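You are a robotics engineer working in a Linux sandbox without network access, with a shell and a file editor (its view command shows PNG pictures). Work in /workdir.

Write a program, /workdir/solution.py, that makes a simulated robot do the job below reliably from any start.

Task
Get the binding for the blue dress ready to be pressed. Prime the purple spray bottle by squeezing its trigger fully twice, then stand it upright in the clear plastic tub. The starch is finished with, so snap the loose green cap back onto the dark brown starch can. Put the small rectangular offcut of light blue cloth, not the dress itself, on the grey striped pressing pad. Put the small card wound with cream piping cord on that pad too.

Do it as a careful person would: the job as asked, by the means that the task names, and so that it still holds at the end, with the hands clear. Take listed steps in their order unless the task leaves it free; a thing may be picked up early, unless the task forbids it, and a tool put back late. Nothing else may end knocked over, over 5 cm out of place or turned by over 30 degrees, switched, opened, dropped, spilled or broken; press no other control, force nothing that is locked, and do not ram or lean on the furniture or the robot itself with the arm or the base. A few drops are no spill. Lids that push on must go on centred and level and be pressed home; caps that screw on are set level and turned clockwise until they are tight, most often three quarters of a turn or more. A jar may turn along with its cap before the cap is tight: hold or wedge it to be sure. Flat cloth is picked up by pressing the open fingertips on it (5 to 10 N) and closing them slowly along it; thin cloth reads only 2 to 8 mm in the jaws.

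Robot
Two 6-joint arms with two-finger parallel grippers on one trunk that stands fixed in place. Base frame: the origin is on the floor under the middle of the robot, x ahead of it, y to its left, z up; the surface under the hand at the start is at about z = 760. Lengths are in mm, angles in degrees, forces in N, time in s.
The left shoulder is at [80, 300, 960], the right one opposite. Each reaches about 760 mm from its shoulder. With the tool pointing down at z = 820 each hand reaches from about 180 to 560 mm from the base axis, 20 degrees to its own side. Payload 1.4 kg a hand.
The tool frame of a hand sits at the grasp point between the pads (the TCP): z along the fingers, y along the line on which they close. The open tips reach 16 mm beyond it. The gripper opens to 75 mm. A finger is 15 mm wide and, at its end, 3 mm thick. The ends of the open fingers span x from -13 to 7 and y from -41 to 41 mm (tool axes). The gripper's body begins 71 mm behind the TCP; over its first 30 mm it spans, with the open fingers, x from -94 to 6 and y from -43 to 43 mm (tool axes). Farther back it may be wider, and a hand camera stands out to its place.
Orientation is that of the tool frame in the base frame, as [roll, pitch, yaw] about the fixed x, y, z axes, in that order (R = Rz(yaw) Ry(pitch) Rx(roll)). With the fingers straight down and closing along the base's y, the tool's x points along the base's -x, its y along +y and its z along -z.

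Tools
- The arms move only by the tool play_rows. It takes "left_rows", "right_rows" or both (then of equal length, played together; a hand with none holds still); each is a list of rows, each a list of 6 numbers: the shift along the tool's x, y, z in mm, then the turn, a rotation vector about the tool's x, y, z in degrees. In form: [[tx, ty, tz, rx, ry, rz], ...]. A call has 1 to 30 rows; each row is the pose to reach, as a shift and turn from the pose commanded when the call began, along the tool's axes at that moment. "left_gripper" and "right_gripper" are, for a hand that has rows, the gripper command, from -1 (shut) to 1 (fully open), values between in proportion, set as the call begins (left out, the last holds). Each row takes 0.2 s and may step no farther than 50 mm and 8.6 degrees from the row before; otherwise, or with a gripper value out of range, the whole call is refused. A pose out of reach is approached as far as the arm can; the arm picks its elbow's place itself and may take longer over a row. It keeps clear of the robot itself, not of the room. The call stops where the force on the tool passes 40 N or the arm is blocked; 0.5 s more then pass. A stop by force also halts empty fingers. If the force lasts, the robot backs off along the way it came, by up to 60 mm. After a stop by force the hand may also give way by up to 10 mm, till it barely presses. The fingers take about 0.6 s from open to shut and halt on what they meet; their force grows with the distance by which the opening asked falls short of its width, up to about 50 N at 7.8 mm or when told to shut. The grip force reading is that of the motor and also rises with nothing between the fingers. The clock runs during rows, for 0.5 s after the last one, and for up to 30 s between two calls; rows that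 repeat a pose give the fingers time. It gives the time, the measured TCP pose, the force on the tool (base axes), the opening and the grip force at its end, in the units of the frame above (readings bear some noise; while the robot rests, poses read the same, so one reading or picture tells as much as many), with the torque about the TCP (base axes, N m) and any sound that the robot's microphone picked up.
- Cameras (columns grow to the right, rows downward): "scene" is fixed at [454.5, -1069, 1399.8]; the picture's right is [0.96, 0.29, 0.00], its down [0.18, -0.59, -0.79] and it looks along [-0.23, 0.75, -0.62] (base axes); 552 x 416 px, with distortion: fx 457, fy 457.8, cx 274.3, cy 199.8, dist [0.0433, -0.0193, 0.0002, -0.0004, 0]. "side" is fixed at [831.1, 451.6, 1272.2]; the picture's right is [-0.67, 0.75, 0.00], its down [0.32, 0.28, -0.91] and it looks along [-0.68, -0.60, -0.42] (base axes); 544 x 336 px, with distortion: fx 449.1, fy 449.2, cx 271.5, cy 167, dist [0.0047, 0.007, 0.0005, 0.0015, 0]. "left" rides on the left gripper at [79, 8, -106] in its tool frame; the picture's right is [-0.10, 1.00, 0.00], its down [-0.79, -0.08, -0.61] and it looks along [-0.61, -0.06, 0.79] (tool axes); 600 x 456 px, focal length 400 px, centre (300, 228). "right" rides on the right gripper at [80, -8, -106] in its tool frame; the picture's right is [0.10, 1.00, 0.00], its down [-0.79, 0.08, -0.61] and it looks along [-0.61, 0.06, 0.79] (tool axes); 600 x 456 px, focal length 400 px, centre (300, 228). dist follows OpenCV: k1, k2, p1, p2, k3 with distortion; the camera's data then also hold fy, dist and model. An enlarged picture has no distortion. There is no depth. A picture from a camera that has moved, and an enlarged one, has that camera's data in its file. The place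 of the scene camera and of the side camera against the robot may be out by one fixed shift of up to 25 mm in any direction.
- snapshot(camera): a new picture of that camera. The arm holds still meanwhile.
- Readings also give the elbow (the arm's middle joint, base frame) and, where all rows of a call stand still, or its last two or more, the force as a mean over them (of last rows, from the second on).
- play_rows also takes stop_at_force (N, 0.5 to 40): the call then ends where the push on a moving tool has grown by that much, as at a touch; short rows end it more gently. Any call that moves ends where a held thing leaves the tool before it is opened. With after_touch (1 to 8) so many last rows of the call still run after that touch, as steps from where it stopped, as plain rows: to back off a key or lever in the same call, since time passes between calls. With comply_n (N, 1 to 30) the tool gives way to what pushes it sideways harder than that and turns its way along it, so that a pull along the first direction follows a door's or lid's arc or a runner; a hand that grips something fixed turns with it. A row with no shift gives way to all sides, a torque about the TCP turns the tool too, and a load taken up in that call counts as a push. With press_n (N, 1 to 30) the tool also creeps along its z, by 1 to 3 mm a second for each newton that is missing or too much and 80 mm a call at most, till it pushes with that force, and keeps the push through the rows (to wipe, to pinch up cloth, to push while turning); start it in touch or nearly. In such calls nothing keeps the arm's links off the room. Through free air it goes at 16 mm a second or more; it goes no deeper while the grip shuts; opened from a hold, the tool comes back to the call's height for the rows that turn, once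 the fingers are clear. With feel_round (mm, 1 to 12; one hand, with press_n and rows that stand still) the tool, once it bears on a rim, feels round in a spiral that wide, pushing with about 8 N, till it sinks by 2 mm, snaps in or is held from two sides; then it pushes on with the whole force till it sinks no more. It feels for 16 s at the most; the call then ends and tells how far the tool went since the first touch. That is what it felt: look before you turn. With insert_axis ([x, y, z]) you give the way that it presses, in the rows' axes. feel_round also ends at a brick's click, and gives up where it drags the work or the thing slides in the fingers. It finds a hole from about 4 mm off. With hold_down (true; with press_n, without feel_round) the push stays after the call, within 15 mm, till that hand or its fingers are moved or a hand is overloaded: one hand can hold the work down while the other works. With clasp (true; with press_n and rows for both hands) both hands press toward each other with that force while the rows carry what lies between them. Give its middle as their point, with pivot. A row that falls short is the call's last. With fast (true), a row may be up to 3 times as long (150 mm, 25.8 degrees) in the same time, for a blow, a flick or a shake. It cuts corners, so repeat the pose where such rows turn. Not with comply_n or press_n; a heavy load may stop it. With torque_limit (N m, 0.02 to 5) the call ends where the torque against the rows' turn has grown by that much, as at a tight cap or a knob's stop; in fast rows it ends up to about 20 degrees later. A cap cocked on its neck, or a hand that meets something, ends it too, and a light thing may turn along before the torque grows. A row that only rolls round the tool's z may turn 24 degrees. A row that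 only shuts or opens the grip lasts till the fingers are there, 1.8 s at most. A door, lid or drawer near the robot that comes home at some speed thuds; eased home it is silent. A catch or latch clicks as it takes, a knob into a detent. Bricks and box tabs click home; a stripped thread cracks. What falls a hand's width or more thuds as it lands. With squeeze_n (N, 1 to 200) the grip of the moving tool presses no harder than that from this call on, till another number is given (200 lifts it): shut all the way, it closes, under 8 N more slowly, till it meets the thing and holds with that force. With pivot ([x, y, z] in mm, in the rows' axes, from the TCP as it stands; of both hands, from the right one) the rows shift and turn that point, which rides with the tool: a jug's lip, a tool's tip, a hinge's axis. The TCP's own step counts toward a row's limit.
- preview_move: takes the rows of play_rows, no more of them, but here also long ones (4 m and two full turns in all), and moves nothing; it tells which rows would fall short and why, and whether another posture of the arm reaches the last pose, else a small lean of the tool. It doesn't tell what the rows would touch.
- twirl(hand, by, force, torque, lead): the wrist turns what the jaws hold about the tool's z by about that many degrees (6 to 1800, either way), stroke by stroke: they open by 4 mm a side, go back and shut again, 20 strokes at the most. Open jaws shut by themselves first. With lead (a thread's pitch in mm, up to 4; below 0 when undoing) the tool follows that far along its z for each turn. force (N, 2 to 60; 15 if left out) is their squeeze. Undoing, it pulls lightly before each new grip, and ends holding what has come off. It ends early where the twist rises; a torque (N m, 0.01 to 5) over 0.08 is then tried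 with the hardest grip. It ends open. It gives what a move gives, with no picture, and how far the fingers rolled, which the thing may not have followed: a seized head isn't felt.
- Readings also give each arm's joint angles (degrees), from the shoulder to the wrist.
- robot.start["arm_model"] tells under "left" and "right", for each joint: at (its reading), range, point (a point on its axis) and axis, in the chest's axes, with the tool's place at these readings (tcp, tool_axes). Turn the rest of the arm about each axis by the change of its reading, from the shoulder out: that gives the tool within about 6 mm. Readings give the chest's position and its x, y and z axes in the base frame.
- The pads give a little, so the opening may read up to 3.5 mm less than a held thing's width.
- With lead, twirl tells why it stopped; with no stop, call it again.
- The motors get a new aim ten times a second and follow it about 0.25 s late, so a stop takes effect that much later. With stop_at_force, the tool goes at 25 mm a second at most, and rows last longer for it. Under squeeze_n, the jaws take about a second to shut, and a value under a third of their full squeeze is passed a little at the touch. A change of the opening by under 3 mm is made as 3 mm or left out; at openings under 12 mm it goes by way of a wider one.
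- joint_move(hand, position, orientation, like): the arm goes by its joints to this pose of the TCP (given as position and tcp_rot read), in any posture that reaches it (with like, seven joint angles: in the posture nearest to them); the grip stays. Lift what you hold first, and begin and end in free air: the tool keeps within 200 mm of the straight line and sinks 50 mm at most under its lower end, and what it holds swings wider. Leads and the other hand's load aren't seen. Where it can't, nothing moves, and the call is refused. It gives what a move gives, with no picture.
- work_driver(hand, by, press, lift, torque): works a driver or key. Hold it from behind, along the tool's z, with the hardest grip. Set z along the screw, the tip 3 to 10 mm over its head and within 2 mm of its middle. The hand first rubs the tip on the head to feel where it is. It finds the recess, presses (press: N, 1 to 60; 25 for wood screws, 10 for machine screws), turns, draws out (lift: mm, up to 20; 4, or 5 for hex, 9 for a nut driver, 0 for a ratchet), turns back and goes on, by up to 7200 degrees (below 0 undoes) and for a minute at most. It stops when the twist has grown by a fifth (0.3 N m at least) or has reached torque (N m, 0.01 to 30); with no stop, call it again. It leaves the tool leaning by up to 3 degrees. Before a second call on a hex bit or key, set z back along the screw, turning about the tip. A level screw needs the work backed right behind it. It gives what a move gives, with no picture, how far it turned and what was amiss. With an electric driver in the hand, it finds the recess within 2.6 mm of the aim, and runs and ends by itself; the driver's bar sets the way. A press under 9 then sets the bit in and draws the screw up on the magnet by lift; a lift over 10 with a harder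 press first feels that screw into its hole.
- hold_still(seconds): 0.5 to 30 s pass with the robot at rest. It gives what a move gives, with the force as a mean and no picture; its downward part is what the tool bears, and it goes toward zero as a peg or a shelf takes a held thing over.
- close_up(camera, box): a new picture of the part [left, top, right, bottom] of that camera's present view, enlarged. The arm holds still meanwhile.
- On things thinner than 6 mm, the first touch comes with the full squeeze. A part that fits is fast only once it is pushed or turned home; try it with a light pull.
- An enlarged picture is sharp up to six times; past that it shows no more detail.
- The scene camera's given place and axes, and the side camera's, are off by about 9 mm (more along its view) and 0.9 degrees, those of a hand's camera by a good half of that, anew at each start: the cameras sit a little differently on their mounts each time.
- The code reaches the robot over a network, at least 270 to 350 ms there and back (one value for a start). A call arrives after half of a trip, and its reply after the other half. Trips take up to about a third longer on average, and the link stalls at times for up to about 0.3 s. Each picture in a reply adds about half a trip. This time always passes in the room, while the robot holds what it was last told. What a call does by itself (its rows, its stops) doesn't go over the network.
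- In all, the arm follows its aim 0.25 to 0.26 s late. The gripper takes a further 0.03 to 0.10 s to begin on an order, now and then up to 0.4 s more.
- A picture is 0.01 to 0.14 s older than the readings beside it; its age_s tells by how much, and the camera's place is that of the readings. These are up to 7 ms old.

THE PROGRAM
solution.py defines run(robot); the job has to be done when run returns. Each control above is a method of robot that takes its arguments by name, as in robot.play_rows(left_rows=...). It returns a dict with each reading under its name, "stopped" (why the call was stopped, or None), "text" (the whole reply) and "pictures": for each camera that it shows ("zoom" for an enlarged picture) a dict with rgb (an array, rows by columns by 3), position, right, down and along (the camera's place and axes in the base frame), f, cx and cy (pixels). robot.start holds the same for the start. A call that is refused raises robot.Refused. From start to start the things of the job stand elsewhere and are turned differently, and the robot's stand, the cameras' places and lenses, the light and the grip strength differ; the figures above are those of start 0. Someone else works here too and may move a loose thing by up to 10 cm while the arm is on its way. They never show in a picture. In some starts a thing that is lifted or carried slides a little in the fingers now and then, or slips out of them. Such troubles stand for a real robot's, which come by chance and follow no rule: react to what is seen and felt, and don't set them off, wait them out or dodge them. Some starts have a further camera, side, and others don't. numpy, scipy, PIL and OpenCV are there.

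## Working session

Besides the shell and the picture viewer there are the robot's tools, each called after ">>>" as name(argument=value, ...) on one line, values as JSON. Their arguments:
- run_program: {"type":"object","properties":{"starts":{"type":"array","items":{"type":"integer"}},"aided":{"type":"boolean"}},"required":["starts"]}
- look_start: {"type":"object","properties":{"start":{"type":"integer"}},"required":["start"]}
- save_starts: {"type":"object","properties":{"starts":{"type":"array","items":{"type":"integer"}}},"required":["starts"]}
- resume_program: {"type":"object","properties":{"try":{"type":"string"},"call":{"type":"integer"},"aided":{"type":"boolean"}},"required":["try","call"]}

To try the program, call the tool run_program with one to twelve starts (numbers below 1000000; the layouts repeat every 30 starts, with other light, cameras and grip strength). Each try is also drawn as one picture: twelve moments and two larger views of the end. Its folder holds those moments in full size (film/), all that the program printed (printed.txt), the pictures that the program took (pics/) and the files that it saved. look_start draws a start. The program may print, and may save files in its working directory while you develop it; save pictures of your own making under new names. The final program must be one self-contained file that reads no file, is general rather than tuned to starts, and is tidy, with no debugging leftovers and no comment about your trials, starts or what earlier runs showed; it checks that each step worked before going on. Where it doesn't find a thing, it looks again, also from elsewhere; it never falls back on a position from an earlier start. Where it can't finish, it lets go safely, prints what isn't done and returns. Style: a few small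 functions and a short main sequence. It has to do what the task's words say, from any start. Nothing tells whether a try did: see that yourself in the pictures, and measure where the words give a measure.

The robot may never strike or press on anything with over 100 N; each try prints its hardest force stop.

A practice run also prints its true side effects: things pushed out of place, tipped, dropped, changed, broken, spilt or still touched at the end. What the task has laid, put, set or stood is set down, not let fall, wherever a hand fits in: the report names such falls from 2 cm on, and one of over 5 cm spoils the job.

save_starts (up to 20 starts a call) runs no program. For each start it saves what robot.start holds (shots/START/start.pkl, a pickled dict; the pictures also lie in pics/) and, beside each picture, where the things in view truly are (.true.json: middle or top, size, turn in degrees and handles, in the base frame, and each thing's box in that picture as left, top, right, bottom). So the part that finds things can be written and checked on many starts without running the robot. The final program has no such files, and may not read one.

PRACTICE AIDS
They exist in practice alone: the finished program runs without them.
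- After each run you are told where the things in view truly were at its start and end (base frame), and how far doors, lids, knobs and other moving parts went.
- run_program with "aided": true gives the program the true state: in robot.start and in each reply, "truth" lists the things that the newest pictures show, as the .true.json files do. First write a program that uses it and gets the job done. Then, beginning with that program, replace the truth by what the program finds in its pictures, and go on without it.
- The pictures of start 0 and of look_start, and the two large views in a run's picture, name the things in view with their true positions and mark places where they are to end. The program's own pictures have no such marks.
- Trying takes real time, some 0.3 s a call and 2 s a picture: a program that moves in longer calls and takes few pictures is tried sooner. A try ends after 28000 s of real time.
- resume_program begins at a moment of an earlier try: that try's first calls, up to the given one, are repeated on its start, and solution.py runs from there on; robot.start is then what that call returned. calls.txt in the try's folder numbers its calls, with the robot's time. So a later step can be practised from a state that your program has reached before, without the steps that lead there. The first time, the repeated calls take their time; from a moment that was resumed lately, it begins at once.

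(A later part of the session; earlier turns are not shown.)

View /workdir/view/ends_047.png

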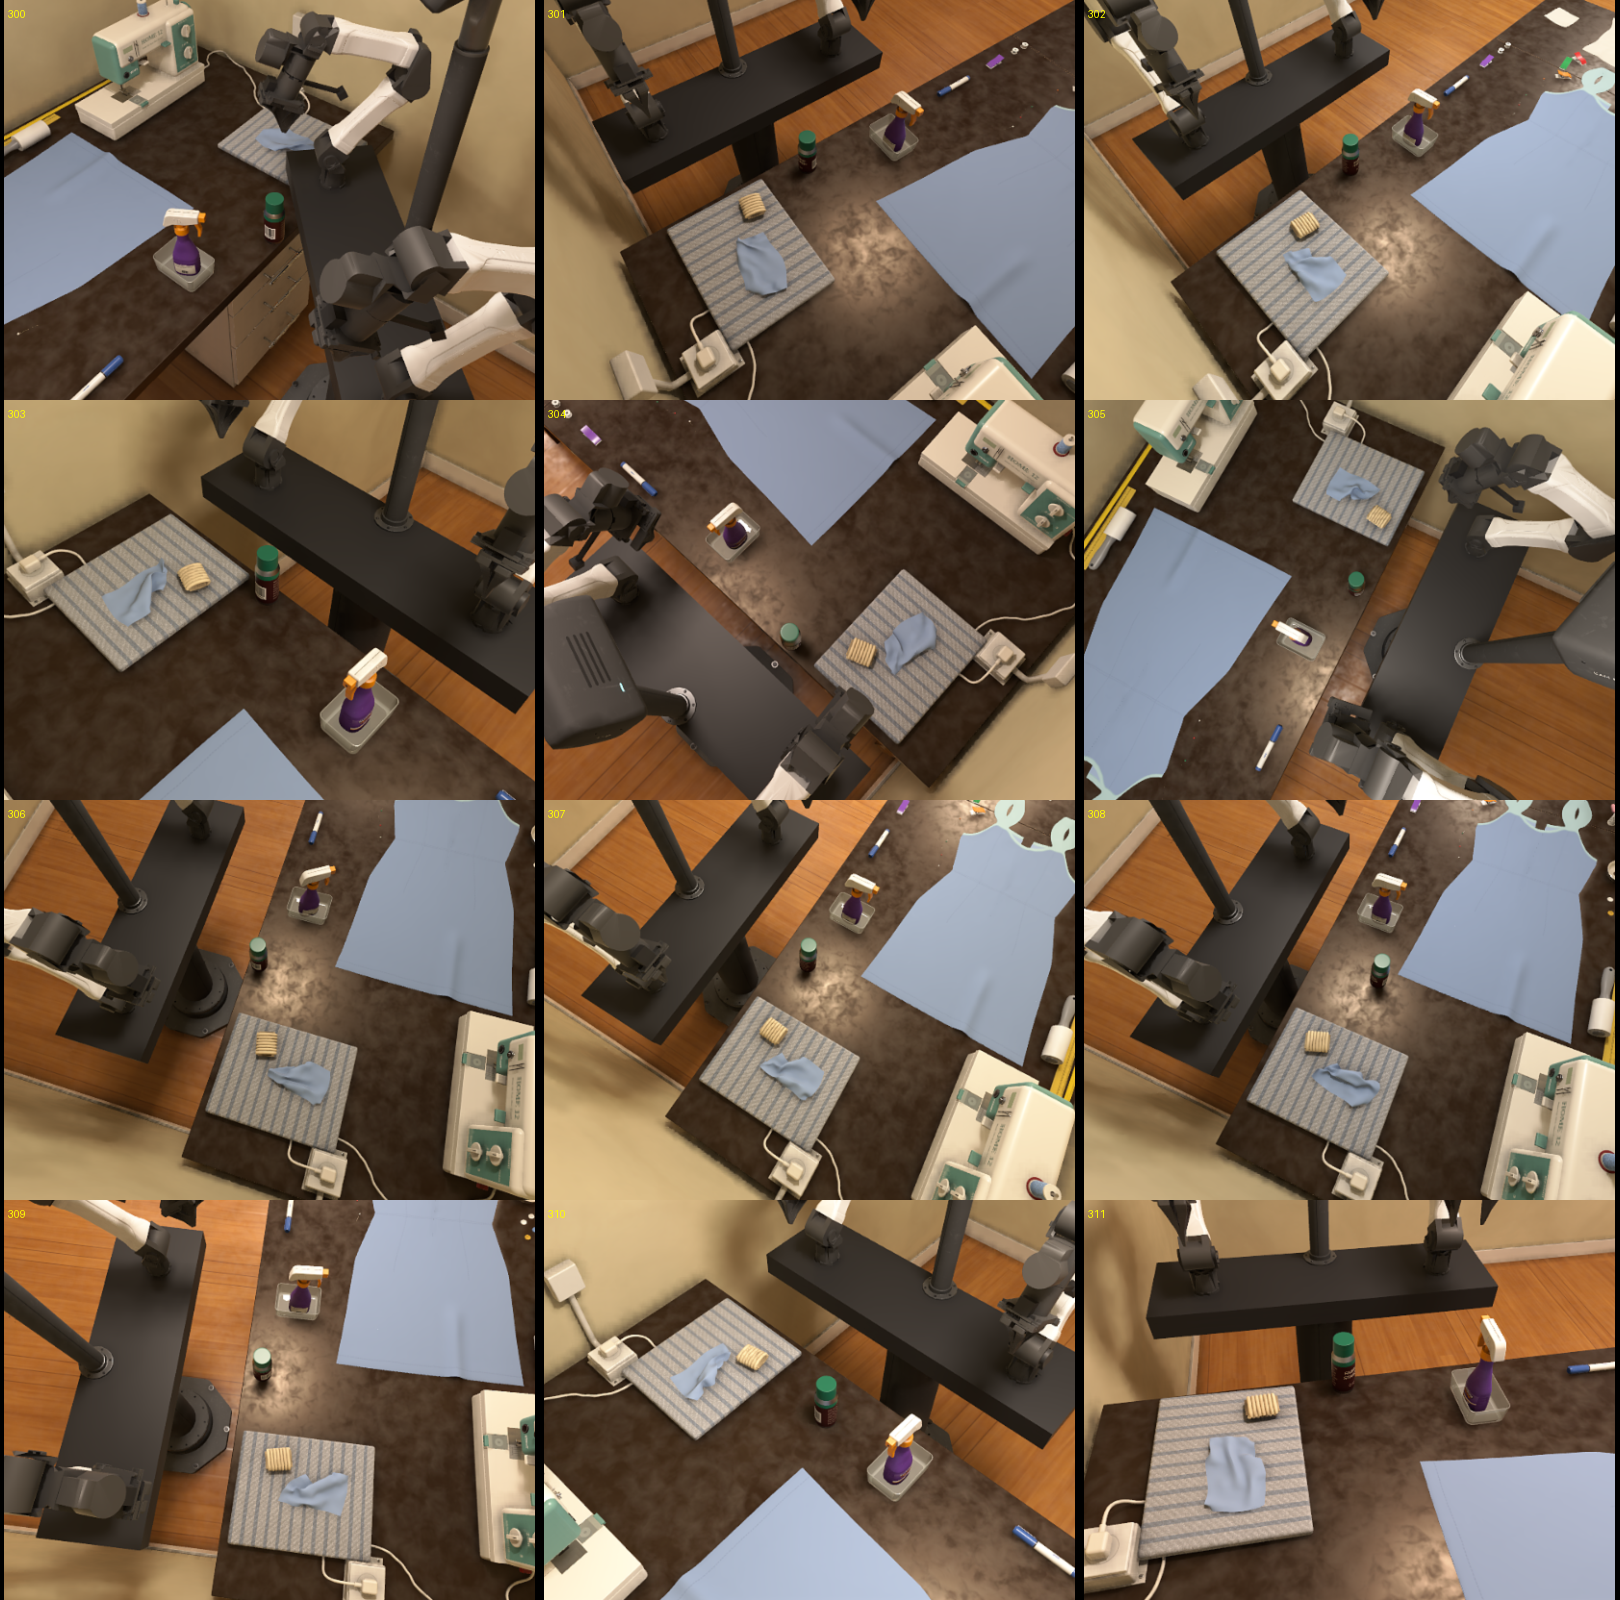

